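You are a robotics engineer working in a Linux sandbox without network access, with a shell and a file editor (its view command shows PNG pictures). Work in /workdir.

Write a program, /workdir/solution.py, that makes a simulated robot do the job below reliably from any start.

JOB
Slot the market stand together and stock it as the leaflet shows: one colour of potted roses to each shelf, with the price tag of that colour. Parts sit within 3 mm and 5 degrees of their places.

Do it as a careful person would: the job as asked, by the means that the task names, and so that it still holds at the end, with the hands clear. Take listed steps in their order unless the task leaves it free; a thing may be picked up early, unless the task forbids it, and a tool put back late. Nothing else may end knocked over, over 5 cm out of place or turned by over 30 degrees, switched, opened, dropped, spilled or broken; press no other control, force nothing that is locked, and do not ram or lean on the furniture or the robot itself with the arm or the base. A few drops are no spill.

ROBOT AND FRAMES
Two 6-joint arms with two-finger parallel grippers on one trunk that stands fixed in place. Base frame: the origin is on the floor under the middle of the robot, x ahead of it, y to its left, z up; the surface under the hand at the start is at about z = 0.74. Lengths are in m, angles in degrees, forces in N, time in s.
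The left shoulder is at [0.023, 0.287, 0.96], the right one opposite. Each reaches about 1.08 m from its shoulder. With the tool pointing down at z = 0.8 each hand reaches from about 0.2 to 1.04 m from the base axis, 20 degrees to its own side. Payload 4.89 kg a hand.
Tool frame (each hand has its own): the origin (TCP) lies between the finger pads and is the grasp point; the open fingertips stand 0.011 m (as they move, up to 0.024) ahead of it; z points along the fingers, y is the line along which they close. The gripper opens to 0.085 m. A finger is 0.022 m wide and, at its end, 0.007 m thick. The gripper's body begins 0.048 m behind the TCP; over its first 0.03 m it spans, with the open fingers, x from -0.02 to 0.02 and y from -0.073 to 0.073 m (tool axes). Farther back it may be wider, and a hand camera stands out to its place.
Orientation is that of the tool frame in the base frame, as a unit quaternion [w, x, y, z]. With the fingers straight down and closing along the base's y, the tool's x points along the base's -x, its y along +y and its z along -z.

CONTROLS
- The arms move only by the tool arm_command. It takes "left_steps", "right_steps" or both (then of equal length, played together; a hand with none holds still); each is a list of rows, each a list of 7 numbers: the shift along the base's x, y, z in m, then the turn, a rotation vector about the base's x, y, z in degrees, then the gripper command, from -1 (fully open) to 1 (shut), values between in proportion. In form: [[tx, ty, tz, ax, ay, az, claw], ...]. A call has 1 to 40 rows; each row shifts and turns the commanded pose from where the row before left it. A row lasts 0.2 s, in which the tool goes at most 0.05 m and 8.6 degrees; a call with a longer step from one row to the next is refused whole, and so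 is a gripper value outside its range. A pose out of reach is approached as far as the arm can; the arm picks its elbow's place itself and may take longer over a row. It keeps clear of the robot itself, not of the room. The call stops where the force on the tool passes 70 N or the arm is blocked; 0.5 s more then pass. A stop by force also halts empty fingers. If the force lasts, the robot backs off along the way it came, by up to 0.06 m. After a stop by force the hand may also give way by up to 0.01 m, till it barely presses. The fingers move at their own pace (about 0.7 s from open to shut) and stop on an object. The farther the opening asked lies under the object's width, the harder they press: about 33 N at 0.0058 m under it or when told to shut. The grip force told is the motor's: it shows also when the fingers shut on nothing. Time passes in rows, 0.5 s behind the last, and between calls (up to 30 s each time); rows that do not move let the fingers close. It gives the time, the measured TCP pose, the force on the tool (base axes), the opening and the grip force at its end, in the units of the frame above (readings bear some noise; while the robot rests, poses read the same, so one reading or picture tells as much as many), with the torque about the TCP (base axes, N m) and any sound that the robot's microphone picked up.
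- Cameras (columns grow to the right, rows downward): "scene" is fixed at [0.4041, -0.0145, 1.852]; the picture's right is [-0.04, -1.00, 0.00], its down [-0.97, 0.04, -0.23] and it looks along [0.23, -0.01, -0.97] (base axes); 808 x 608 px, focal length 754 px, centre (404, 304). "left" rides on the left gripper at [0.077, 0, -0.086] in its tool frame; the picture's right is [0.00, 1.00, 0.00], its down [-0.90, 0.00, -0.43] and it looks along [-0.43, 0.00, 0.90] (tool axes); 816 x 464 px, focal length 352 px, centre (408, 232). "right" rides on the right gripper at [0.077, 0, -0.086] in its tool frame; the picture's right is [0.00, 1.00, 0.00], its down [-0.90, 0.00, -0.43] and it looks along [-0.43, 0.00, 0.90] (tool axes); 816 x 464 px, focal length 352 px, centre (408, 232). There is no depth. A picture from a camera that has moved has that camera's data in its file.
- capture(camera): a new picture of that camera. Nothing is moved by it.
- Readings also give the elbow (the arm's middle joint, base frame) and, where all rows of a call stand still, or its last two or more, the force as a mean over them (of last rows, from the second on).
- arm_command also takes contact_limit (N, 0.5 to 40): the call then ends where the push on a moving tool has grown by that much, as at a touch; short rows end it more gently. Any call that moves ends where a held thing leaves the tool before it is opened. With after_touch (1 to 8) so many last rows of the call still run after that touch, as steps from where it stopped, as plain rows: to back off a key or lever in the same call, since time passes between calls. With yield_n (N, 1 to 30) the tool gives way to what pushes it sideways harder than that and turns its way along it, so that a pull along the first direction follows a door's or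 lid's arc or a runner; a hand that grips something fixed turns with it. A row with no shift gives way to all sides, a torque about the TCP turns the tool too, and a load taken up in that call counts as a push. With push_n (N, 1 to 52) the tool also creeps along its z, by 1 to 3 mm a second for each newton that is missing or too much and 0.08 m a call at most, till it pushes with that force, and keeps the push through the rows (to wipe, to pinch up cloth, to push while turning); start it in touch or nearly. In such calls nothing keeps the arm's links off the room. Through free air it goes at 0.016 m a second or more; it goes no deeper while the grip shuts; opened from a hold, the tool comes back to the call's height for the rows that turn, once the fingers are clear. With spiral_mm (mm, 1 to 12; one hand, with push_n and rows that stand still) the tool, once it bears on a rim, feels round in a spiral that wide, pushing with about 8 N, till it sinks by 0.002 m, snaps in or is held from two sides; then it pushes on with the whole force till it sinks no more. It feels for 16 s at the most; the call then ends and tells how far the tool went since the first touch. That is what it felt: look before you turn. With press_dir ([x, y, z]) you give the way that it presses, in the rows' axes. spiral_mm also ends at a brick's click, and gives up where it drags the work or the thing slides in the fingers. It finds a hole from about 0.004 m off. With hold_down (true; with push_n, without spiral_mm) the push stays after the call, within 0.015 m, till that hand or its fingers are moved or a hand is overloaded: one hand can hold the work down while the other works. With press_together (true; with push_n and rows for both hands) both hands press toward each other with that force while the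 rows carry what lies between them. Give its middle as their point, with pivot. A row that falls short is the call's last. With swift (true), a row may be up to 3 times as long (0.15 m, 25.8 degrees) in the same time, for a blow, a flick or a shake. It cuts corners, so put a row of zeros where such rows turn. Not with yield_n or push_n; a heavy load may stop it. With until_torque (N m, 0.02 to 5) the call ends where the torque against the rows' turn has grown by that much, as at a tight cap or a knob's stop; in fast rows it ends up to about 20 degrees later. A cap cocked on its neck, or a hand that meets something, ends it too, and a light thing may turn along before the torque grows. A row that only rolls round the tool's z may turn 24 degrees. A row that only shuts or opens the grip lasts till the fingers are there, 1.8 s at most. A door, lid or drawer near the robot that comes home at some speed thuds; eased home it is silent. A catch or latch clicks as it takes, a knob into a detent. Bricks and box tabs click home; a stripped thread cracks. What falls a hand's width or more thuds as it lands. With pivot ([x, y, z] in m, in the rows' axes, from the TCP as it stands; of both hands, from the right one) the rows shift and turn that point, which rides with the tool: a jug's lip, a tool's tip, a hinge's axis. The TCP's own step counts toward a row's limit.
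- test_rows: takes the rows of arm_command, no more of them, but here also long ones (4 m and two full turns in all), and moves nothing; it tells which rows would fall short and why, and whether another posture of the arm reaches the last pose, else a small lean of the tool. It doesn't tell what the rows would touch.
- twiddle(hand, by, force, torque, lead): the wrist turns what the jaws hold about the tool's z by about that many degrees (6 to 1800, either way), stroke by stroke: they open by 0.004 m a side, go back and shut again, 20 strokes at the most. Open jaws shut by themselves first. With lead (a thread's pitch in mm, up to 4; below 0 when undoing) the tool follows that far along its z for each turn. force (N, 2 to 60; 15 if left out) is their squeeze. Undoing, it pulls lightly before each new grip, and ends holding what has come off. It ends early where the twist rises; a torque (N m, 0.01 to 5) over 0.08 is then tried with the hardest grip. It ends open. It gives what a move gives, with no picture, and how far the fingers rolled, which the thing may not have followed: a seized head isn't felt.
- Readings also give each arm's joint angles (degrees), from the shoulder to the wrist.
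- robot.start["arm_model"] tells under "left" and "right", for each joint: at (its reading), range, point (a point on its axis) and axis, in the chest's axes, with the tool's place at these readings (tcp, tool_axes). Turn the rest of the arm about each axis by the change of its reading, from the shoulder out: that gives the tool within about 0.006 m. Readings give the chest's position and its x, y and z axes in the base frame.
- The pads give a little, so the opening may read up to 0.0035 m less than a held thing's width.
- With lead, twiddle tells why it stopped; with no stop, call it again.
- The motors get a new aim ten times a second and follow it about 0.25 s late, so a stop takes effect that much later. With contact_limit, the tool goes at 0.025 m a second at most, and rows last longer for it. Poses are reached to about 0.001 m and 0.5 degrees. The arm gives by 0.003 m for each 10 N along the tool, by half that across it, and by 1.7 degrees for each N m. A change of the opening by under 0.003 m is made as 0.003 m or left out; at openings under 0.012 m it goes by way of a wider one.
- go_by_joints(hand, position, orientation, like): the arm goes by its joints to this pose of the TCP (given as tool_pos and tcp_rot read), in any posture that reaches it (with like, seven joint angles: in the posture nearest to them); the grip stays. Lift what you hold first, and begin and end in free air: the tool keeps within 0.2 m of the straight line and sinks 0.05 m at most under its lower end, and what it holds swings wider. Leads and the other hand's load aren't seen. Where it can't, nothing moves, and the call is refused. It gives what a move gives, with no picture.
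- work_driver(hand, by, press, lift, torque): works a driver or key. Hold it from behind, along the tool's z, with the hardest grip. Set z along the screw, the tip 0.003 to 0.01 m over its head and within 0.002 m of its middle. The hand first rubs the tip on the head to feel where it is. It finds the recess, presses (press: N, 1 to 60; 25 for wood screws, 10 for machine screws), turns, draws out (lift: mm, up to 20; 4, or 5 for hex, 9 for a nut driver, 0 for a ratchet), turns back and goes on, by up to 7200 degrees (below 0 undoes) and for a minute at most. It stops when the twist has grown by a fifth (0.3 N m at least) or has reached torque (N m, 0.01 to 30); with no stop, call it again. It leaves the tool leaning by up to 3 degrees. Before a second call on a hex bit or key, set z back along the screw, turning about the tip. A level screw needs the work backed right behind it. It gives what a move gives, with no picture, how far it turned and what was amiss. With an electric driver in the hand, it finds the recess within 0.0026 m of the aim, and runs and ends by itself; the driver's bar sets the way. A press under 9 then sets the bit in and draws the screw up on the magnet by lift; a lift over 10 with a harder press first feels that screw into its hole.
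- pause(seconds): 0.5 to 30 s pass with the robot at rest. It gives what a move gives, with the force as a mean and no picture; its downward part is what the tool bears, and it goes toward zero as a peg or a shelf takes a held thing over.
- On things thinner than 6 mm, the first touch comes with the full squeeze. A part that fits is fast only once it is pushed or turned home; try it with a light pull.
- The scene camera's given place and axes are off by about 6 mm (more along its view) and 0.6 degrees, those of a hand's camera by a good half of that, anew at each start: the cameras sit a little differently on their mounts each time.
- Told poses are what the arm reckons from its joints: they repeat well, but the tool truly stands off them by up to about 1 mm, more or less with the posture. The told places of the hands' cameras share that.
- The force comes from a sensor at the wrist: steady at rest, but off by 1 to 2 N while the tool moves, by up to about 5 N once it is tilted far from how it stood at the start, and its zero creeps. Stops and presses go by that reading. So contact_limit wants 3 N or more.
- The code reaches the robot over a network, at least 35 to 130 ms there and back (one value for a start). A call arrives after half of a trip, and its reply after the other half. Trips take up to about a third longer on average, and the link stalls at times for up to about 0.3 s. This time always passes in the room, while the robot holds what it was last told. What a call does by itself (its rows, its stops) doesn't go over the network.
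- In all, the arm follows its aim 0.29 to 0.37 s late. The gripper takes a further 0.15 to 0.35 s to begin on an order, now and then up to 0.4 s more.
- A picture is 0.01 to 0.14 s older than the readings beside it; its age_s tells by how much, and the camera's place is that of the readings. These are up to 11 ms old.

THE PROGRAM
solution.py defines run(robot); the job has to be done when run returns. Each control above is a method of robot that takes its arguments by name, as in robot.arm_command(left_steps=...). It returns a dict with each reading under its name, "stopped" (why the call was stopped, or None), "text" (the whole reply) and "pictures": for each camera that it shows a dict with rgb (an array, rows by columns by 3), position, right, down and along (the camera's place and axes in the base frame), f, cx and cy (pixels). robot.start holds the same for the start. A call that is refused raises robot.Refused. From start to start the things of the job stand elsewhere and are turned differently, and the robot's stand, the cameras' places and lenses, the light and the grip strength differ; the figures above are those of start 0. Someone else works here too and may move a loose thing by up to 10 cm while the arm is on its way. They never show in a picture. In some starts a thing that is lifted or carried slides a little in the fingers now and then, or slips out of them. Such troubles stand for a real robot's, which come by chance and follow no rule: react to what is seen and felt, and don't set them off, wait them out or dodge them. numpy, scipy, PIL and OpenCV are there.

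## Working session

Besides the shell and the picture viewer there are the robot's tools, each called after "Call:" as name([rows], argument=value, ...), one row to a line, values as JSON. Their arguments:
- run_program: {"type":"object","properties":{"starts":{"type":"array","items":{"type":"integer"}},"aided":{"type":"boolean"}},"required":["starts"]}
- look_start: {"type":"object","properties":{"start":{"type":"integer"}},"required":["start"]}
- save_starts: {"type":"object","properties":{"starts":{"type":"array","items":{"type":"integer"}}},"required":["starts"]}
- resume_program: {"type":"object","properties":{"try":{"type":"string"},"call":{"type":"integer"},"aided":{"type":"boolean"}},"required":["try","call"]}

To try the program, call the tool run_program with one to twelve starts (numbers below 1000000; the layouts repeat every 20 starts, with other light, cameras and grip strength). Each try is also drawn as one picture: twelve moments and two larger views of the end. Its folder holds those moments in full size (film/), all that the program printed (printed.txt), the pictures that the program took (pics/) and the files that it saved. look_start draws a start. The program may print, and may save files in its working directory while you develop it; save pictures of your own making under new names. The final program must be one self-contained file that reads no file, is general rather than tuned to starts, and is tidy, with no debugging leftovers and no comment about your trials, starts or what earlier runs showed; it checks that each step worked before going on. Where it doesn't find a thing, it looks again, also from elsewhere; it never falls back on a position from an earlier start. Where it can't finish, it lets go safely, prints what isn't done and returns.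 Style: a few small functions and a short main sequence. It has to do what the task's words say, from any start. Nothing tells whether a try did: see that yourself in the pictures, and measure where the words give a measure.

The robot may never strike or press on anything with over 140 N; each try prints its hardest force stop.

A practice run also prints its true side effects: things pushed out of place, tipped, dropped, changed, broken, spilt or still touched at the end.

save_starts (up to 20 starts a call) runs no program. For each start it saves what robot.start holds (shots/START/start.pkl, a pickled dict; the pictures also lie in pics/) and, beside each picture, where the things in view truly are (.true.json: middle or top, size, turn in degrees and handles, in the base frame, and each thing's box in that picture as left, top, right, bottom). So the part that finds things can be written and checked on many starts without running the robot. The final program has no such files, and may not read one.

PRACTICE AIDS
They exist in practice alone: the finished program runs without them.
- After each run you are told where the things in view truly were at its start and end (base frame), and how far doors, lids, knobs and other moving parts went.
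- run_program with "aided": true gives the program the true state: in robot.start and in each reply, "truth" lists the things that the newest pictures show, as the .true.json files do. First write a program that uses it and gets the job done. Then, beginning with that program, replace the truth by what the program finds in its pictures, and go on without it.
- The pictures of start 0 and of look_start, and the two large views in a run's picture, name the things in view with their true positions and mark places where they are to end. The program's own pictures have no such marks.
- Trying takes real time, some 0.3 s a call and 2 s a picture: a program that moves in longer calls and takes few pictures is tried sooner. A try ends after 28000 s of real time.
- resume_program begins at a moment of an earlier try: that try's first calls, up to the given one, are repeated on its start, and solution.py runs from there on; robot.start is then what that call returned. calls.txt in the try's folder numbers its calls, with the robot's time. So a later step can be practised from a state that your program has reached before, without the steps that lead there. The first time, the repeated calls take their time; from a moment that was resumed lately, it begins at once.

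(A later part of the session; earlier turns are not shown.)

```bash
cd /workdir && wc -l src/*.py
```

```text
  233 src/10_geometry.py
  320 src/20_vision.py
  175 src/30_hand.py
  226 src/40_kinds.py
  217 src/50_room.py
  295 src/60_steps.py
 1466 total
```

```bash
cd /workdir && cat src/40_kinds.py
```

```text
# ---------------------------------------------------------------- the kinds of things, and how each is seen and held

AREA = (0.40, 1.05), (-0.80, 0.70)
NEARBY = 0.13
SURE = 0.56
Grasp = namedtuple('Grasp', 'cost pose width opening spare floor')


def grasps(frames, tilts, bites, width, opening, least, floor=-99):
    """Ways to take a thing, as poses of the tool in its frame. Frames and bites come the best first; lengths in mm.

    The fingers close along a frame's y onto its origin, and the tool is tilted about that line. The tips go past it
    by a bite, or by `least` if something stops them. Over the thing's seat they must stay above `floor`.
    """
    return [Grasp(0.3 * i + abs(tilt) / 25 + j, frame @ turn('y', tilt) @ DOWN @ shift(z=bite * MM - finger_reach(width * MM)),
                  *np.array([width, opening, bite - least, floor]) * MM)
            for (i, frame), tilt, (j, bite) in itertools.product(enumerate(frames), tilts, enumerate(bites))]


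class Board:
    """A flat part of the kit, known by its edges.

    It is laid out with its origin at height `rest`, and `faces` are its turns when it lies flat. It looks the same when
    turned by its `twins`. It goes `depth` into its seat, and has found its way in when it is under `slack` over it.
    `play` is the doubt about its pose in the fingers, and `swings` the angles by which it may have turned in them.
    """

    colour, squeeze, lookout = 'wood', 6 * MM, (0.05, 0.08)
    play, swings = (0.6, 0.5, 0.3, 0.3, 0.3, 0.7), ()

    def __init__(self, name, shape, rest, faces=(), twins=(), depth=0, slack=0, holds=()):
        self.name, self.shape, self.rest, self.faces, self.twins = name, shape, rest, faces, [SAME, *twins]
        self.depth, self.slack, self.grasps, self.marks = depth * MM, slack * MM, holds, shape.points

    def _fit(self, views, guess, spread, others, **options):
        views = best_views(views, apply(guess, self.shape.points))
        return fit(views, self.shape, guess, spread, self.colour, others, **options)

    def _guesses(self, views, rests, area, count):
        return search(views, self.shape, rests, area, self.colour, count)

    def _sure(self, fits):
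        return [T for share, T in sorted(fits, key=lambda pair: -pair[0]) if share > SURE]

    def find(self, views, others, area=AREA):
        """Poses, the surest first, at which the views show such a thing as it was laid out."""
        guesses = self._guesses(views, [shift(z=self.rest)], area, 8)
        return [at_height(T, self.rest) for T in self._sure(self._fit(views, T, (5, 5, 1, 0, 0, 3), others) for T in guesses)]

    def find_near(self, views, others, spot):
        """Poses of such things near a spot: as laid out, lying flat, or leaning."""
        area = np.add.outer(spot[:2], (-NEARBY, NEARBY))
        yield from self.find(views, others, area)
        level = [resting(self.shape, face, z) for face in self.faces for z in np.arange(TABLE, TRAY + 0.05, 0.009)]
        leaning = [resting(self.shape, turn('xy', (roll, pitch)) @ face, z) for face in self.faces for z in (TABLE, TRAY)
                   for roll in (0, -9, 9, -20, 20) for pitch in (0, -4, 4, -8, 8, -13, 13, -19, 19)]
        for rests in (level, leaning):
            yield from self._sure(self._fit(views, T, (5, 5, 5, 4, 4, 3), others, reaches=(12, 8, 5, 3, 2, 2))
                                  for T in self._guesses(views, rests, area, 16))

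    def confirm(self, view, guess, others):
        """The thing's pose, if the view shows it about where it was; else None."""
        share, T = self._fit([view], guess, (2, 2, 0.5, 0, 0, 1), others)
        return at_height(T, guess[2, 3]) if share > 0.5 else None

    def over_seat(self, views, seat, others):
        """The thing's pose, if the views show it in its seat or somewhat over it; else None."""
        fits = [self._fit(views, raised(seat, height), (1, 1, 2, 1, 1, 1), others) for height in (0, 5 * MM, 10 * MM)]
        return next(iter(self._sure((share + 0.05 * (k == 0), T) for k, (share, T) in enumerate(fits))), None)

    def in_hand(self, view, held):
        """The thing's pose in the tool's frame, which is about `held` unless it has slid; None if it is not seen there."""
        def sighted(slip, spread=(2, 0.5, 2, 0.4, 3, 0.7)):
            return self._fit([view], view.tool @ slip @ held, spread, (), frame=view.tool)

        (share, T), slid = sighted(SAME, self.play), sighted(SAME)
        if slid[0] > share - 0.02 and middle(self.shape, slid[1])[2] < middle(self.shape, T)[2] - 2 * MM:
            share, T = slid
        if share < 0.9:
            ways = [(0, 0, 1), -view.tool[2, :3] * (1, 0, 1)][:1 + (view.tool[2, 2] > -0.95)]
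            slips = [at(*np.multiply(way, far)) for way in ways for far in range(0, 24, 3)]
            slid = surest(map(sighted, slips + [at(z=17) @ turn('y', angle) @ at(z=-17) for angle in self.swings]))
            share, T = slid if slid[0] > share + 0.1 else (share, T)
        return inv(view.tool) @ T if share > 0.45 else None


class Sign(Board):
    """The sign. Only its short ends tell its place along its length."""

    def _guesses(self, views, rests, area, count):
        return [T @ at(x) for T in super()._guesses(views, rests, area, count) for x in (0, -14, 14)]


class Tag(Board):
    """A price tag: a coloured plate round a white label. It is taken by its ends, as the sign stands close behind it."""

    lookout, lying = (0, 0.035), []
    play, swings = (1, 0.5, 0.4, 0.3, 2, 0.7), range(-35, 36, 7)
    regrasps = grasps([at(z=22), at(z=22, spin=180)], (0, -15, 15, -30, 30), (8,), 3, 16, 2)
    border = np.array([(x, 0, z) for x in (-15.7, -8, 0, 8, 15.7) for z in (3.4, 14, 25.6) if abs(x) > 8 or z != 14]) * MM
    label = np.array([(x, 0, z) for x in (-11, 11) for z in (9, 21)]) * MM

    def __init__(self, colour):
        super().__init__(colour + ' tag', TAG, TRAY, twins=[turn('z', 180)], depth=10, slack=3, holds=(
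            grasps([at(z=22, spin=90), at(z=22, spin=-90)], (0, -15, 15, -30), (6, 2), 36, 41, 1, floor=21)
            + grasps([at(z=16, spin=-90), at(z=16, spin=90)], (90,), (1.5,), 36, 43, 0, floor=1)))
        self.colour = colour

    def _tone(self, views, T, points, colour):
        tones = np.concatenate([view.sample(colour, view.project(apply(T, points))) for view in views])
        return np.nansum(tones) / max(np.sum(~np.isnan(tones)), 1)

    def _fit(self, views, guess, spread, others, **options):
        """As for any board, but a tag counts only in its own colour."""
        share, T = super()._fit(views, guess, spread, others, **options)
        views = best_views(views, apply(T, self.border))
        tones = {colour: self._tone(views, T, self.border, colour) for colour in TINTS}
        return share * (tones.pop(self.colour) > max(tones.values()) + 0.1), T

    def find_near(self, views, others, spot):
        """Poses of such a tag near a spot, turned in any way."""
        for point in spots(views, self.colour, (15, 0), (30, 25)):
            guesses = [shift(*point) @ turn('xz', (lean, yaw)) @ at(z=-14) for lean in range(0, 121, 30) for yaw in range(0, 360, 10)]
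            guesses.sort(key=lambda T: self._tone(views, T, self.label, self.colour) - self._tone(views, T, self.border, self.colour))
            yield from self._sure(self._fit(views, T, (3, 3, 3, 12, 12, 8), others) for T in guesses[:12])[:1]
        yield from self.find(views, others, np.add.outer(spot[:2], (-NEARBY, NEARBY)))


class Rose:
    """A potted rose, known by its coloured head and white pot. It is taken gently by the pot's collar."""

    shape, squeeze, depth, slack, lookout, swings = ROSE, 3 * MM, 18 * MM, 15.5 * MM, (0, 0.035), ()
    marks, twins = np.array([(0, 0, 0), (0, 0, ROSE_HEAD)]), [turn('z', yaw) for yaw in range(0, 360, 18)]
    fallen = [turn('yz', (lean, yaw)) for lean in (90, 60) for yaw in range(0, 360, 4)]
    lying = [resting(ROSE, turn('zyz', (90, -90, yaw)), 0) for yaw in (0, -40, 40, -80, 80)]
    regrasps = grasps([at(z=22, spin=90)], (0, -25, 25, -42, 50, -70, 70, -90, 90, -110, 110), (11, 5), 32, 42, 1)
    grasps = (grasps([at(z=22, spin=spin) for spin in (90, -90, 54, 126)], (0, -20, 20), (11, 5), 32, 42, 1, floor=19.5)
              + grasps([at(z=22, spin=spin) for spin in (90, -90)], (-42, 50), (5,), 32, 42, 1, floor=19.5))

    def __init__(self, colour):
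        self.name, self.colour = colour + ' rose', colour

    def find(self, views, others):
        """Poses at which the views show such a rose standing on a tray."""
        heads = spots(views, self.colour, (11.5, 10), (18.5, 17.5))
        return [shift(*head[:2], TRAY) for head in heads if abs(head[2] - ROSE_HEAD - TRAY) < 5 * MM]

    def find_near(self, views, others, spot):
        """Poses of such roses near a spot: standing, leaning or lying."""
        tags = [middle(TAG, T) for shape, T in others if shape is TAG]
        for head in spots(views, self.colour, (11.5, 6), (18.5, 17.5)):
            if distance(head[:2], spot[:2]) < NEARBY and all(distance(head, tag) > 0.015 for tag in tags):
                upright = abs(head[2] - ROSE_HEAD - TRAY) < 4 * MM
                T = shift(*head) @ (SAME if upright else self._attitude(views, head)) @ shift(z=-ROSE_HEAD)
                gap = min(apply(T, self.shape.points)[:, 2].min() - (TABLE, TRAY), key=abs)
                seen = self._sightings(views, raised(T, -gap) if abs(gap) < 6 * MM else T)
                if len(seen) > 1 and head[2] > TABLE + 0.009:
                    yield np.median(seen, axis=0)

    def _attitude(self, views, head):
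        """The turn about its head at which a fallen pot stands out bright in the views; none if it does nowhere."""
        axes, scores = np.array([T[:3, 2] for T in self.fallen]), []
        for view in views:
            span = np.linspace(-50, 50, 51) * MM * view.f / distance(head, view.eye)
            pixels = view.project(head) + np.array(list(itertools.product(span, span)))
            white = view.sample('white', pixels)
            rays, white = view.rays(pixels[~np.isnan(white)]), white[~np.isnan(white)]
            to_head, to_collar, to_pot = (np.linalg.norm(np.cross((head - back * MM * axes - view.eye)[:, None], rays), axis=2) / MM
                                          for back in (0, 14, 26))
            beyond = np.minimum(to_collar - 15, to_pot - 12)
            inside, around = (beyond < 0) & (to_head > 17), (beyond > 3) & (beyond < 9) & (to_head > 20)
            if len(white) > 1600:
                scores.append(contrast(inside @ white / (inside.sum(1) + 5), (around @ white ** 2 / (around.sum(1) + 1)) ** 0.5, 'white'))
        score = np.mean(scores or [0 * axes[:, 0]], axis=0)
        return self.fallen[score.argmax()] if score.max() > 0.32 or head[2] < TABLE + 0.026 else SAME

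    def confirm(self, view, guess, others):
        """The guess, shifted level to where the view shows a head; None if none is near."""
        axis, weights, misses = guess[:3, 2], np.array([1, 1, 6]), []
        from_above = axis @ unit(view.eye - guess[:3, 3]) > 0.8  # the petals' rim, which is higher, then gives the outline
        head = apply(guess, (0, 0, ROSE_HEAD + 2 * MM * from_above))
        reach = distance(head, view.eye)
        for ray, size in patches(view, self.colour):
            (long, short), along = size * reach / MM, ray @ axis
            behind_pot = along > -0.3
            if 11 < long < 20 and short > (3.5 if behind_pot else 8):
                covered = behind_pot * max(np.hypot(10, 10.5 * along) - short, 0) * MM
                ray = ray - unit(axis - along * ray) * covered / reach
                misses.append(view.eye - head + ray * ((head - view.eye) @ (ray * weights)) / (ray @ (ray * weights)))
        best = min(misses, key=np.linalg.norm, default=None)
        return None if best is None or np.linalg.norm(best) > 5 * MM else shift(*best[:2]) @ guess

    def _sightings(self, views, guess):
        return [T for T in (self.confirm(view, guess, ()) for view in views) if T is not None]

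    def over_seat(self, views, seat, others):
        """The rose's pose, if the views show its head about where it is due; else None."""
        seen = self._sightings(views, seat)
        return np.median(seen, axis=0) if seen else None

    def in_hand(self, view, held):
        return held


FOOT_BOARD = Board('foot', FOOT, TRAY)
SIDE_BOARD = Board('side', SIDE, TRAY, [turn('y', 90), turn('y', -90)], depth=12, slack=2.5, holds=(
    grasps([at(0, 29, 90, spin=90)], (0, -15, 15, -30), (10,), 6, 20, 4)
    + grasps([at(0, POST_Y, 130, spin) for spin in (0, 180)], (90, -90), (3,), 26, 38, 0)))
SHELF_BOARD = Board('shelf', SHELF, TRAY + 0.012, [SAME], [at(z=6) @ turn('x', 180)], depth=8, slack=1.8, holds=(
    grasps([at(x, 0, 3, spin) for x in (0, -40, 40) for spin in (0, 180)], (0, -15, 15, -30, 30), (12, 3), 45, 58, 0)))
SIGN_BOARD = Sign('sign', SIGN, TRAY, [turn('x', 90)], [turn('z', 180)], depth=24, slack=2.5, holds=(
    grasps([at(spin=spin) @ at(-48, 0, 30) for spin in (0, 180)], (0, -15, 15, -30, 30), (10,), 6, 20, 2)
    + grasps([at(z=24) @ turn('zx', (spin, 90)) for spin in (0, 180)], (0,), (3,), 48, 56, 0)))
COLOURS = 'purple', 'red', 'yellow'
ROSES = {colour: Rose(colour) for colour in COLOURS}
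TAGS = {colour: Tag(colour) for colour in COLOURS}

# The leaflet's steps in their order: each thing, and its place in the frame of the foot.
SHELVES = [at(0, y, z) for y, z in zip(STEP_Y, STEP_Z)]
FRAME = [(SIDE_BOARD, at(x)) for x in (-SIDE_X, SIDE_X)] + [(SHELF_BOARD, T) for T in SHELVES] \
    + [(SIGN_BOARD, at(0, POST_Y, POST_Z - 24))]
STOCK = [step for colour, shelf in zip(COLOURS, SHELVES[::-1])
         for step in [(ROSES[colour], shelf @ at(x, 0, -12)) for x in HOLE_X] + [(TAGS[colour], shelf @ at(TAG_X, 0, 6))]]
KINDS = list(dict.fromkeys(kind for kind, _ in FRAME + STOCK))
```

```bash
cd /workdir && cat src/60_steps.py
```

```text
# ---------------------------------------------------------------- choosing a hand and a grasp

PICK_LOOK = 60
HARD = 9
Plan = namedtuple('Plan', 'cost hand pose twin grasp goal', defaults=[None] * 5)


def lookout(kind, seat):
    """The tool's pose over a seat from which the camera sees both the held thing and the stand."""
    aside, height = kind.lookout
    return shift(*aside * seat[:2, 0], kind.depth + height) @ seat


def early(grasp, held):
    """How far over its seat a thing is let go, so that the fingertips stay above their floor."""
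    return max(grasp.floor - lowest(finger_boxes(grasp.opening), inv(held)).min(), 0)


def strain(hand, pose, above, gap, cloud, ground):
    """How awkward it is to come to a pose with this opening and to leave it; infinite if the arm can't."""
    ease = hand.ease(pose, cloud)
    if ease < 4 or (ease := min(ease, hand.ease(above))) < 4:
        return np.inf
    boxes = gripper_boxes(gap)
    swept = [raised(pose, h) for h in (0, 0.01, 0.025, 0.05, 0.09)] + [pose @ at(z=-20), pose @ at(z=-45)]
    swept += [raised(above, h) for h in (0, 0.04, 0.1)]
    room = min(clearance(boxes, swept, cloud), *(lowest(boxes, pose) - np.where(boxes[:, 2, 1] > 0, ground, TRAY)))
    return max(25 - ease, 0) / 10 + max(5 - room / MM, 0) / 2 + max(-room / MM, 0) * 2


def plan(room, kind, poses, goals, grasps):
    """The easiest way to bring one of the things at these poses to one of the goals."""
    def from_above(T):
        return T[2, 2] < 0.05 and abs(T[2, 1]) < 0.45

    options, strains, clouds = [], {}, [room.cloud(but=pose) for pose in poses]
    for (k, pose), twin, grasp in itertools.product(enumerate(poses), kind.twins, grasps):
        start = pose @ twin @ grasp.pose
        if from_above(start) and early(grasp, inv(grasp.pose)) < kind.depth * 0.65:
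            cost = grasp.cost + 4 * sum(np.abs(start - snag).max() < 0.3 and distance(start[:3, 3], snag[:3, 3]) < 0.015
                                        for snag in room.snags)
            for hand, goal in itertools.product(room.hands, goals):
                across = max(0, -hand.side * (pose[1, 3] - room.stand[1, 3])) / 0.1
                turning = np.arccos(np.clip(np.sum((pose @ twin * goal)[:3, :3]) / 2 - 0.5, -1, 1)) / np.pi
                options.append((Plan(cost + across + turning, hand, pose, twin, grasp, goal), k))
    best = Plan(np.inf)
    for option, k in sorted(options, key=lambda pair: pair[0].cost):
        cost, hand, pose, twin, grasp, goal = option
        start, end = pose @ twin @ grasp.pose, raised(goal @ grasp.pose, early(grasp, inv(grasp.pose)))
        ground = TRAY if apply(pose, kind.shape.points)[:, 2].min() > TRAY - 4 * MM else TABLE
        for T, above, floor in ((start, start @ at(z=-PICK_LOOK), ground), (end, lookout(kind, end), TRAY)):
            key = hand, k, *(T[:3] * 500).round().flat
            if cost < min(best.cost, 3 * HARD) and key not in strains:
                strains[key] = strain(hand, T, above, grasp.opening, clouds[k], floor)
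            cost += strains.get(key, np.inf)
        if cost < min(best.cost, 3 * HARD):
            best = option._replace(cost=cost)
    return best


# ---------------------------------------------------------------- picking and placing

RINGS = [(0, 0)] + disc(0, 0, 1.2 * MM, 6) + disc(0, 0, 2.3 * MM, 9)


def pick(room, kind, choice):
    """Look at the thing once more and take it. Returns the hand."""
    _, hand, pose, twin, grasp, _ = choice
    spot, hand.grasp = middle(kind.shape, pose), grasp
    hand.grip(grasp.opening, wait=False)
    view = room.look_from(hand, pose @ twin @ grasp.pose @ at(z=-PICK_LOOK))
    room.forget(kind, spot, MM)
    room.snags.append(pose @ twin @ grasp.pose)
    seen = kind.confirm(view, pose, room.things())
    if seen is None:
        raise Trouble('it is not where it was', spot)
    target, advance = seen @ twin @ grasp.pose, finger_reach(grasp.width) - finger_reach(grasp.opening)
    if hand.go(target @ at(z=8 - PICK_LOOK), target, pace=0.005, contact_limit=5):
        if (inv(hand.pose) @ target)[2, 3] > grasp.spare + MM:
            hand.go(target @ at(z=-PICK_LOOK))
            raise Trouble('the fingers met something', spot)
        hand.go(hand.aim @ shift(z=-advance))
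    hand.grip(max(grasp.width - kind.squeeze, 0))
    hand.load, hand.origin, hand.held = kind, seen @ twin, inv(grasp.pose)
    hand.held[[0, 2], 3] = (inv(hand.pose) @ hand.origin)[[0, 2], 3]
    if not hand.holds():
        hand.release()
        raise Trouble('the fingers did not close on it', spot)
    room.snags.pop()
    if on_tray(pose) and kind.shape is ROSE:
        room.vacant[ROSE].append(shift(*seen[:3, 3]))
    if on_tray(pose) and kind.shape is SIDE:
        room.vacant[TAG] += [seen @ at(0, y, 0, spin=90) for y in FOOT_SLOT_Y]
        room.vacant[ROSE].append(shift(*seen[:3, 3] + 0.022 * unit(room.stand[:3, 3] - seen[:3, 3])))
    return hand


def on_tray(pose):
    return pose[2, 2] > 0.99 and abs(pose[2, 3] - TRAY) < MM


def lay_down(room, hand, goal):
    """Set the held thing down at a pose on the tray."""
    kind, target = hand.load, goal @ inv(hand.held)
    room.travel(hand, raised(target, 0.035))
    with contextlib.suppress(Trouble):
        insert(hand, target)
    hand.release()
    room.loose[kind].append(goal)


def rearrange(room, kind):
    """Move a rose or tag that is hard to take to a free place: upright, or else lying handily. Tells whether it did."""
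    places = room.vacant.get(kind.shape, [])
    for pose in sorted(room.loose[kind], key=on_tray):
        cloud = room.cloud(but=pose)
        gaps = [cloud.query(middle(kind.shape, T))[0] for T in places]
        free = [places[k] for k in np.argsort(gaps)[-4:] if gaps[k] > 0.03]
        if not free or on_tray(pose) and any(distance(pose[:3, 3], T[:3, 3]) < 5 * MM for T in places):
            continue
        upright = [T @ twin for T in free for twin in kind.twins]
        choice = plan(room, kind, [pose], upright, kind.regrasps)
        if choice.cost > HARD:
            lying = (T @ rest for rest in kind.lying for T in free)
            handy = (T for T in lying if plan(room, kind, [T], upright, kind.regrasps).cost < HARD - 2)
            choice = min(choice, plan(room, kind, [pose], list(itertools.islice(handy, 4)), kind.regrasps), key=lambda c: c.cost)
        if choice.cost < HARD + 3:
            lay_down(room, pick(room, kind, choice), choice.goal)
            return True
    return False


def fetch(room, kind, goal):
    """Take a thing for this goal; one that is in its way comes first. Returns the hand that holds it."""
    if not room.loose[kind]:
        room.seek([kind])
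    for _ in range(3):
        blocking = [T for T in room.loose[kind] if distance(middle(kind.shape, T), middle(kind.shape, goal)) < 0.04]
        choice = plan(room, kind, blocking or room.loose[kind], [goal], kind.grasps)
        if choice.cost < HARD or not rearrange(room, kind):
            break
    if choice.hand is None:
        raise Trouble('it is out of reach' if room.loose[kind] else 'it is not to be seen')
    return pick(room, kind, choice)


def line_up(room, hand, place):
    """Look at the held thing and the stand in one picture. Returns the tool's pose with the thing in its place."""
    kind = hand.load
    view = room.look_from(hand, lookout(kind, room.stand @ place @ inv(hand.held)))
    held = kind.in_hand(view, hand.held)
    if held is None:
        raise Trouble('it has shifted in the fingers')
    hand.held = held
    room.sight_stand([view], (kind.shape, view.tool @ held))
    return room.stand @ place @ inv(held)


def sink(hand, *targets, **options):
    """Take the held thing down through these poses. One that can swing in the fingers is then looked at."""
    hand.go(*targets, **options)
    if hand.load.swings:
        seen = hand.load.in_hand(hand.look(), hand.held)
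        if seen is None or distance(seen[:3, 3], hand.held[:3, 3]) > 2 * MM:
            raise Trouble('it has shifted in the fingers')
    return hand.pose[2, 3]


def insert(hand, seat):
    """Lower the held thing into its seat. Where it catches, try round about with light taps for the way in."""
    kind, stop = hand.load, early(hand.grasp, hand.held)
    over, home = at_height(seat, hand.aim[2, 3] - 3 * MM), seat[2, 3] + max(kind.slack, stop + 1.5 * MM)
    if hand.go(over, raised(seat, kind.depth + 4 * MM), pace=0.005, contact_limit=5):
        raise Trouble('it met something on the way down')
    z = np.inf
    for _ in range(5):
        z = rim = min(z, sink(hand, raised(seat, stop or -1.5 * MM), pace=0.0025, contact_limit=4))
        for x, y in RINGS:
            if z >= home:
                over = at_height(shift(x, y) @ seat, rim + 1.3 * MM)
                z = sink(hand, at_height(hand.aim, over[2, 3]), over, raised(over, -3.7 * MM))
            if z < home:
                return
            if z < rim - 1.1 * MM:
                seat = shift(x, y) @ seat
                break
            rim = max(rim, z)
        else:
            break
    raise Trouble('it does not go in')


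def put(room, hand, place):
    """Bring the held thing into its place and let go; after a miss, look again."""
    for tries_left in reversed(range(4)):
        try:
            insert(hand, line_up(room, hand, place))
            return hand.release()
        except Trouble as trouble:
            if not (hand.load and tries_left):
                raise
            if trouble.spot is not None:
                room.sight_stand(room.circle(trouble.spot))


def verify(room, kind, place, views):
    """Count a step as done if the views show the thing in its place. One that sits badly there is noted as loose."""
    room.sight_stand(views, (kind.shape, room.stand @ place))
    goal = room.stand @ place
    room.forget(kind, middle(kind.shape, goal), 0.02)
    seen = kind.over_seat(views, goal, room.things())
    if seen is not None and distance(apply(seen, kind.marks), apply(goal, kind.marks)).max() < 3 * MM:
        room.built.append((kind, place))
        return True
    if seen is not None and kind not in ROSES.values():
        room.loose[kind].append(seen)
    return False


def check(room, kind, hand, place):
    """Look at the thing just set in."""
    goal = room.stand @ place
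    if kind.colour == 'wood':
        target = shift(*room.stand[:2, 3], goal[2, 3] + 0.15 + 0.08 * (kind is SIDE_BOARD)) @ turn('y', 10) @ DOWN
    else:
        target = raised(hand.aim, 0.04)
    if not verify(room, kind, place, [room.look_from(hand, target)]):
        raise Trouble('it does not sit in its place', middle(kind.shape, goal))


def recover(room, kind, place, spot):
    """After a mishap, put back what is held and look at the spot: the thing may even be in its place."""
    for hand in room.hands:
        if hand.load:
            spot = middle(hand.load.shape, hand.origin)
            lay_down(room, hand, hand.origin)
            room.forget(kind, spot, MM)
    if spot is not None:
        views = room.circle(spot)
        if distance(spot[:2], room.stand[:2, 3]) < 0.17:
            verify(room, kind, place, views)
        room.rescan(views, spot, [kind])
        room.seek([kind])


def set_in(room, kind, place):
    """Do one step of the leaflet, trying again after a mishap. Tells whether it is done."""
    spot = None
    for tries_left in reversed(range(6)):
        try:
            recover(room, kind, place, spot)
            if tries_left and not room.filled(place):
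                hand = fetch(room, kind, room.stand @ place)
                put(room, hand, place)
                check(room, kind, hand, place)
            break
        except Trouble as trouble:
            print(f'{kind.name}: {trouble}')
            spot = None if room.filled(place) else trouble.spot
    return room.filled(place)


def review(room):
    """Look at the stand from all round, and take off the list whatever is no longer in its place."""
    views = room.circle(room.stand[:3, 3])
    for kind, place in room.built[len(FRAME):]:
        room.built = [step for step in room.built if step[1] is not place]
        verify(room, kind, place, views)


def withdraw(room):
    """Set down anything still held, take the hands clear and tell what is not done."""
    for hand in room.hands:
        with contextlib.suppress(Trouble, room.robot.Refused):
            if hand.load:
                hand.go(at_height(hand.aim, TRAY), pace=0.005, contact_limit=4)
                hand.release()
            room.park(hand)
    for kind, _ in room.undone():
        print('not done:', kind.name)


def run(robot):
    room = Room(robot)
    try:
        room.explore()
        if all(set_in(room, kind, place) for kind, place in FRAME):
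            for _ in range(2):
                if [set_in(room, kind, place) for kind, place in room.undone()]:
                    review(room)
    except (Trouble, robot.Refused) as trouble:
        print('stopped:', trouble)
    withdraw(room)
```

```bash
cd /workdir && cat src/10_geometry.py src/30_hand.py
```

```text
import contextlib
import itertools
from collections import namedtuple

import cv2
import numpy as np
from scipy.spatial import cKDTree
from scipy.spatial.transform import Rotation

MM = 0.001
TABLE = 0.74
TRAY = TABLE + 0.018


# ---------------------------------------------------------------- poses

def shift(x=0.0, y=0.0, z=0.0):
    T = np.eye(4)
    T[:3, 3] = x, y, z
    return T


def turn(axis, degrees):
    T = np.eye(4)
    T[:3, :3] = Rotation.from_euler(axis, degrees, degrees=True).as_matrix()
    return T


def at(x=0.0, y=0.0, z=0.0, spin=0.0):
    """The pose at a point given in mm, turned about z."""
    return shift(x * MM, y * MM, z * MM) @ turn('z', spin)


def nudge(six):
    """The pose for a shift (m) and a rotation vector (degrees)."""
    T = shift(*six[:3])
    T[:3, :3] = Rotation.from_rotvec(six[3:], degrees=True).as_matrix()
    return T


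def as_six(T):
    return np.r_[T[:3, 3], Rotation.from_matrix(T[:3, :3]).as_rotvec(degrees=True)]


def step_to(a, b):
    """The shift and the turn, in the base's axes, that take pose a to pose b."""
    return np.r_[b[:3, 3] - a[:3, 3], as_six(b @ inv(a))[3:]]


def stepped(T, step):
    return shift(*T[:3, 3]) @ nudge(step) @ shift(*-T[:3, 3]) @ T


def raised(T, height):
    return shift(z=height) @ T


def at_height(T, z):
    return raised(T, z - T[2, 3])


def apply(T, points):
    return np.asarray(points, float) @ T[:3, :3].T + T[:3, 3]


def middle(shape, T):
    return apply(T, (shape.points.min(0) + shape.points.max(0)) / 2)


def resting(shape, T, z):
    """The pose, turned as T is, in which a shape rests at this height with its middle over the origin."""
    return shift(*-middle(shape, T)[:2], z - apply(T, shape.points)[:, 2].min()) @ T


def overlap(shape, a, b):
    """Whether a shape at two poses shares so much of its edges that both must be one thing."""
    return np.mean(cKDTree(apply(a, shape.points)).query(apply(b, shape.points))[0] < 5 * MM) > 0.35


def distance(a, b):
    return np.linalg.norm(np.subtract(a, b), axis=-1)


def unit(v):
    return v / np.maximum(np.linalg.norm(v, axis=-1, keepdims=True), 1e-12)


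inv = np.linalg.inv
SAME, DOWN = np.eye(4), turn('y', 180)


# ---------------------------------------------------------------- shapes of the kit (mm)

def box(u0, u1, v0, v1):
    return [(u0, v0), (u1, v0), (u1, v1), (u0, v1)]


def slot(u, v, du, dv):
    return box(u - du / 2, u + du / 2, v - dv / 2, v + dv / 2)[::-1]


def disc(u, v, radius, count=28):
    return [(u + radius * np.cos(a), v + radius * np.sin(a)) for a in np.arange(count) * 2 * np.pi / count]


def rounded(du, dv, radius):
    corners = [(1, 1), (-1, 1), (-1, -1), (1, -1)]
    return [(su * (du / 2 - radius) + radius * np.cos(a), sv * (dv / 2 - radius) + radius * np.sin(a))
            for k, (su, sv) in enumerate(corners) for a in np.linspace(k, k + 1, 5) * np.pi / 2]


class Plate:
    """A part cut from sheet: an outline and holes in the sheet's (u, v), between two depths w.

    `axes` names the part's axes that u, v and w run along. Cut edges are dark and faces are light;
    `pale` tells which stretches of the outline are light as well. `labels` lie on both faces and count as dark.
    """

    def __init__(self, rings, depths, axes='xyz', pale=lambda u, v: False, labels=(), pitch=2.5):
        rings = [np.array(ring, float) * MM for ring in rings]
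        self.depths = np.array(depths, float) * MM
        self.basis = np.eye(3)[['xyz'.index(a) for a in axes]]
        self.starts = np.vstack(rings)
        self.ends = np.vstack([np.roll(ring, -1, 0) for ring in rings])
        rows = [row for ring in rings for row in self._edge_samples(ring, pale, pitch * MM)]
        rows += [(point, tangent, face, face, inward, -inward, (True, False)) for label in labels
                 for point, tangent, face, _, inward, _, _ in self._edge_samples(np.array(label) * MM, pale, pitch * MM)
                 if face[2]]
        vectors = np.array([row[:6] for row in rows]) @ self.basis
        self.points, self.tangents = vectors[:, 0], vectors[:, 1]
        self.normals, self.inwards = vectors[:, 2:4], vectors[:, 4:6]
        self.light = np.array([row[6] for row in rows])

    def _edge_samples(self, ring, pale, pitch):
        """Points on the edges, each with its tangent and the normal, inward way and tone of its two faces."""
        w = np.array([0.0, 0.0, 1.0])
        corners = np.c_[ring, np.zeros(len(ring))]
        for a, b, c in zip(corners, np.roll(corners, -1, 0), np.roll(corners, -2, 0)):
            t, t2, length = unit(b - a), unit(c - b), np.linalg.norm(b - a)
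            out, tone = np.cross(t, w), pale(*(a + b)[:2] / 2 / MM)
            count = int(np.clip(length / pitch, 1, 8 + length / (4 * pitch)))
            for s, (depth, up) in itertools.product((np.arange(count) + 1) / (count + 1), zip(self.depths, (-1, 1))):
                yield a + s * (b - a) + depth * w, t, up * w, out, -out, -up * w, (True, tone)
            if t @ t2 < 0.5:
                for s in (0.35, 0.5, 0.65):
                    depth = self.depths @ (s, 1 - s)
                    yield b + depth * w, w, out, np.cross(t2, w), -t, t2, (tone, pale(*(b + c)[:2] / 2 / MM))

    def hides(self, eye, points):
        """Which points the part hides from the eye; all in the part's frame."""
        eye, points = self.basis @ eye, points @ self.basis.T
        ray = points - eye
        reach = 1 - 0.6 * MM / np.linalg.norm(ray, axis=1)
        span = (self.depths - eye[2]) / np.where(np.abs(ray[:, 2:]) < 1e-9, 1e-9, ray[:, 2:])
        near, far = np.maximum(span.min(1), 0), np.minimum(span.max(1), reach)
        covered = np.zeros(len(points), bool)
        through = near < far
        p = (eye[:2] + ray[:, :2] * near[:, None])[through, None]
        d = (ray[:, :2] * (far - near)[:, None])[through, None]
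        a, e = self.starts - p, self.ends - self.starts
        det = d[..., 0] * e[:, 1] - d[..., 1] * e[:, 0] + 1e-18
        along_ray = (a[..., 0] * e[:, 1] - a[..., 1] * e[:, 0]) / det
        along_edge = (a[..., 0] * d[..., 1] - a[..., 1] * d[..., 0]) / det
        met = (along_edge >= 0) & (along_edge < 1) & (along_ray > 0)
        covered[through] = (met.sum(1) % 2 == 1) | (met & (along_ray < 1)).any(1)
        return covered


class Group:
    """Several parts, each with its pose, taken as one rigid shape."""

    def __init__(self, parts):
        self.parts = parts
        self.points = np.vstack([apply(T, shape.points) for shape, T in parts])
        self.tangents, self.normals, self.inwards = (
            np.vstack([getattr(shape, name) @ T[:3, :3].T for shape, T in parts])
            for name in ('tangents', 'normals', 'inwards'))
        self.light = np.vstack([shape.light for shape, _ in parts])

    def hides(self, eye, points):
        return hidden(self.parts, eye, points)


def hidden(things, eye, points):
    """Which points any of the things, each a shape with its pose, hides from the eye."""
    covered = np.zeros(len(points), bool)
    for shape, T in things:
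        covered[~covered] = shape.hides(apply(inv(T), eye), apply(inv(T), points[~covered]))
    return covered


SIDE_X = 110
FOOT_SLOT_Y = (-50, 50)
STEP_Y, STEP_Z = (-62, -12, 38), (26, 62, 98)
POST_Y, POST_Z = 76, 170
HOLE_X, TAG_X = (-74, -21, 32), 78


def side_outline():
    ring = [(-87, 0)]
    for y in FOOT_SLOT_Y:
        ring += [(y - 15, 0), (y - 15, -12), (y + 15, -12), (y + 15, 0)]
    ring += [(89, 0), (89, POST_Z), (POST_Y + 3.1, POST_Z), (POST_Y + 3.1, POST_Z - 14), (POST_Y - 3.1, POST_Z - 14),
             (POST_Y - 3.1, POST_Z), (63, POST_Z)]
    for y, z in zip(STEP_Y[::-1], STEP_Z[::-1]):
        ring += [(y + 25, z), (y + 10, z), (y + 10, z + 6.5), (y - 10, z + 6.5), (y - 10, z), (y - 25, z)]
    return ring


def sign_top(x):
    return 36 + 12 * np.sqrt(1 - (x / 126) ** 2)


def sign_outline():
    ring = [(-126, 0)]
    for x in (-SIDE_X, SIDE_X):
        ring += [(x - 3.2, 0), (x - 3.2, 10), (x + 3.2, 10), (x + 3.2, 0)]
    return ring + [(126, 0)] + [(x, sign_top(x)) for x in np.linspace(126, -126, 29)]


def on_side_tab(u, v):
    return v < -1 or any(abs(u - y) < 11 and v > z + 1 for y, z in zip(STEP_Y, STEP_Z))


FOOT = Plate([rounded(256, 196, 8)] + [slot(x, y, 6.2, 30.2) for x in (-SIDE_X, SIDE_X) for y in FOOT_SLOT_Y], (-18, 0))
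SIDE = Plate([side_outline()], (-3, 3), 'yzx', on_side_tab)
SHELF = Plate([rounded(252, 45, 4), slot(-SIDE_X, 0, 6.5, 20.5), slot(SIDE_X, 0, 6.5, 20.5), slot(TAG_X, 0, 20.3, 3.3)]
              + [disc(x, 0, 13.9)[::-1] for x in HOLE_X], (0, 6))
SIGN = Plate([sign_outline()], (-3, 3), 'xzy')
TAG = Plate([box(-18, 18, 0, 28)], (-1.5, 1.5), 'xzy', lambda u, v: True, [slot(0, 15, 25.9, 16.3)], pitch=1.5)
ROSE = Group([(Plate([disc(0, 0, radius, 16)], heights), SAME)
              for radius, heights in ((12, (0, 10)), (16, (18, 26)), (14.5, (35, 45)))])
ROSE_HEAD = 36 * MM


# ---------------------------------------------------------------- arms

LINK_RADIUS = 0.07
WIDE = 0.085
STILL = np.zeros(6)


class Trouble(Exception):
    """A step that did not work. `spot` is the place to look at before trying again."""

    def __init__(self, text, spot=None):
        super().__init__(text)
        self.spot = spot


class Chain:
    """An arm's kinematics, for telling beforehand whether it reaches a pose and where its joints then are."""

    def __init__(self, model, start):
        chest = shift(*start['chest position'])
        chest[:3, :3] = np.transpose(start['chest axes'])
        used = [k for k, axis in enumerate(model['axis']) if any(axis)]
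        self.home, self.limits = np.array(model['at'])[used], np.array(model['range'])[used]
        self.limits[2, 0], self.limits[4] = 10, (15, 165)  # short of a straight elbow and a straight wrist
        self.points = apply(chest, model['point'])[used]
        self.axes = unit(np.array(model['axis'])[used] @ chest[:3, :3].T)
        self.tool = shift(*model['tcp'])
        self.tool[:3, :3] = Rotation.from_matrix(np.transpose(model['tool_axes'])).as_matrix()
        self.tool = chest @ self.tool

    def forward(self, angles):
        """The tool's pose at these joint angles, and the joints' places and axes."""
        T, points, axes = np.eye(4), [], []
        turns = Rotation.from_rotvec(self.axes * (angles - self.home)[:, None], degrees=True).as_matrix()
        for point, axis, R in zip(self.points, self.axes, turns):
            points.append(apply(T, point))
            axes.append(T[:3, :3] @ axis)
            joint = shift(*(point - R @ point))
            joint[:3, :3] = R
            T = T @ joint
        return T @ self.tool, np.array(points), np.array(axes)

    def solve(self, target):
        """Joint angles for a pose, in the arm's present posture; None if it is out of reach."""
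        angles = self.home.copy()
        for _ in range(30):
            T, points, axes = self.forward(angles)
            error = np.r_[target[:3, 3] - T[:3, 3], Rotation.from_matrix(target[:3, :3] @ T[:3, :3].T).as_rotvec()]
            if np.abs(error).max() < 2e-4:
                angles[-1] = (angles[-1] + 180) % 360 - 180
                return angles
            J = np.hstack([np.cross(axes, T[:3, 3] - points), axes]).T
            step = np.degrees(J.T @ np.linalg.solve(J @ J.T + 1e-4 * np.eye(6), error))
            angles += step * min(1, 30 / max(np.abs(step[:-1]).max(), 1))
        return None


class Hand:
    """One arm with its gripper and camera.

    `aim` is the commanded pose, which the arm follows in coarse steps. `bound` is how far out to its side the table
    is known to go; a wall may stand beyond. `load` is the kind of thing in the fingers, `origin` and `grasp` where
    and how it was taken, and `held` its pose in the tool's frame.
    """

    def __init__(self, robot, name):
        self.robot, self.name, self.side = robot, name, 1 if name == 'left' else -1
        self.chain = Chain(robot.start['arm_model'][name], robot.start)
        self.lens, self.claw = np.zeros(6), -1.0
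        self.load = self.origin = self.grasp = self.held = None
        self.bound = (self.side * self.chain.points[:, 1]).max() + LINK_RADIUS
        self._read(robot.start)
        self.aim = self.pose

    def _read(self, reply):
        w, x, y, z = reply[self.name + '_tcp_rot']
        self.pose = shift(*reply[self.name + '_tool_pos'])
        self.pose[:3, :3] = Rotation.from_quat([x, y, z, w]).as_matrix()
        self.gap = reply[self.name + '_finger_gap']

    def _links(self, angles):
        joints = self.chain.forward(angles)[1][2:]
        return np.linspace(joints[:-1], joints[1:], 8).reshape(-1, 3)

    def outmost(self, target):
        """How far out to its side the arm comes at a pose."""
        angles = self.chain.solve(target)
        arm = 0 if angles is None else (self.side * self._links(angles)[:, 1]).max() + LINK_RADIUS
        return max(arm, -lowest(BODY_BOXES, target, (0, -self.side, 0)).min())

    def ease(self, target, cloud=None):
        """The least room, in degrees, that the joints have left at a pose.

        It is negative where the pose is out of reach, or takes the arm past the bound, to the table, to the trunk,
        to where the other hand is parked or into the cloud.
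        """
        angles = self.chain.solve(target)
        if angles is None:
            return -1.0
        links = self._links(angles)
        inboard = any(((links[:, 0] < x) & (self.side * links[:, 1] < y)).any() for x, y in ((0.24, 0.2), (0.54, -0.15)))
        crowded = cloud is not None and cloud.query(links)[0].min() < LINK_RADIUS
        if inboard or crowded or links[:, 2].min() < TABLE + 0.06 or self.outmost(target) > self.bound:
            return -1.0
        return min(*(angles - self.chain.limits[:, 0]), *(self.chain.limits[:, 1] - angles))

    def path(self, a, b, pace):
        """The poses, row by row, on the straight line from a to b; in a wide turn the joints move evenly."""
        stops = [a, b]
        if np.linalg.norm(step_to(a, b)[3:]) > 40:
            ends = self.chain.solve(a), self.chain.solve(b)
            if ends[0] is not None and ends[1] is not None:
                for share in (0.25, 0.5, 0.75):
                    stops.insert(-1, self.chain.forward(ends[0] + share * (ends[1] - ends[0]))[0])
                    stops[-2][:3, 3] = (a + share * (b - a))[:3, 3]
        poses = []
        for start, end in zip(stops, stops[1:]):
            leg = step_to(start, end)
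            count = int(np.ceil(max(np.linalg.norm(leg[:3]) / pace, np.linalg.norm(leg[3:]) / 8.4) - 1e-6))
            poses += [stepped(start, leg * (k + 1) / count) for k in range(count)]
        return poses

    def send(self, steps, **options):
        """Play rows of shifts and turns with the present grip. Returns why the call was stopped, if it was."""
        for k in range(0, len(steps), 40):
            rows = [[*map(float, step), self.claw] for step in steps[k:k + 40]]
            reply = self.robot.arm_command(**{self.name + '_steps': rows}, **options)
            self._read(reply)
            for step in steps[k:k + 40]:
                self.aim = stepped(self.aim, step)
            lag = step_to(self.aim, self.pose)
            astray = reply['stopped'] or np.linalg.norm(lag[:3]) > 5 * MM
            self.aim = self.pose if astray else stepped(self.aim, lag * (0.15 if len(steps) > 6 and not options else 0))
            if self.load and not self.holds():
                spot, self.load = middle(self.load.shape, self.pose @ self.held), None
                raise Trouble('it slipped out of the fingers', spot)
            if reply['stopped']:
                return reply['stopped']
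        return None

    def go(self, *targets, pace=0.045, **options):
        """Move through the poses, `pace` metres a row at most, and stand for a row at each."""
        steps = []
        for a, b in zip((self.aim, *targets), targets):
            poses = [a] + self.path(a, b, pace)
            steps += [step_to(*pair) for pair in zip(poses, poses[1:])] + [STILL] * (len(poses) > 1)
        return self.send(steps, **options)

    def grip(self, gap, wait=True):
        """Set the opening, now or with the next move."""
        claw = float(np.clip(1 - 2 * gap / WIDE, -1, 1))
        changed, self.claw = claw != self.claw, claw
        if changed and wait:
            self.send([STILL])

    def holds(self):
        return -self.load.squeeze / 2 < self.gap - self.grasp.width < 2.5 * MM

    def release(self):
        """Let go and draw the fingers back."""
        self.load = None
        self.grip(self.grasp.opening)
        self.go(self.aim @ at(z=-35), pace=0.012)

    def look(self):
        return View(self.robot.capture(camera=self.name)['pictures'][self.name], self.lens, self.pose[:3, 3], self.gap)


def viewpoint(point, reach, yaw, lean):
    """The tool pose whose camera looks at a point from this far; `lean` tips the view toward the horizon."""
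    tool = turn('z', yaw) @ turn('y', -lean) @ DOWN
    camera = tool @ CAMERA_MOUNT
    return shift(*(point - reach * camera[:3, 2] - camera[:3, 3])) @ turn('z', yaw) @ at(30) @ turn('y', -lean) @ DOWN
```

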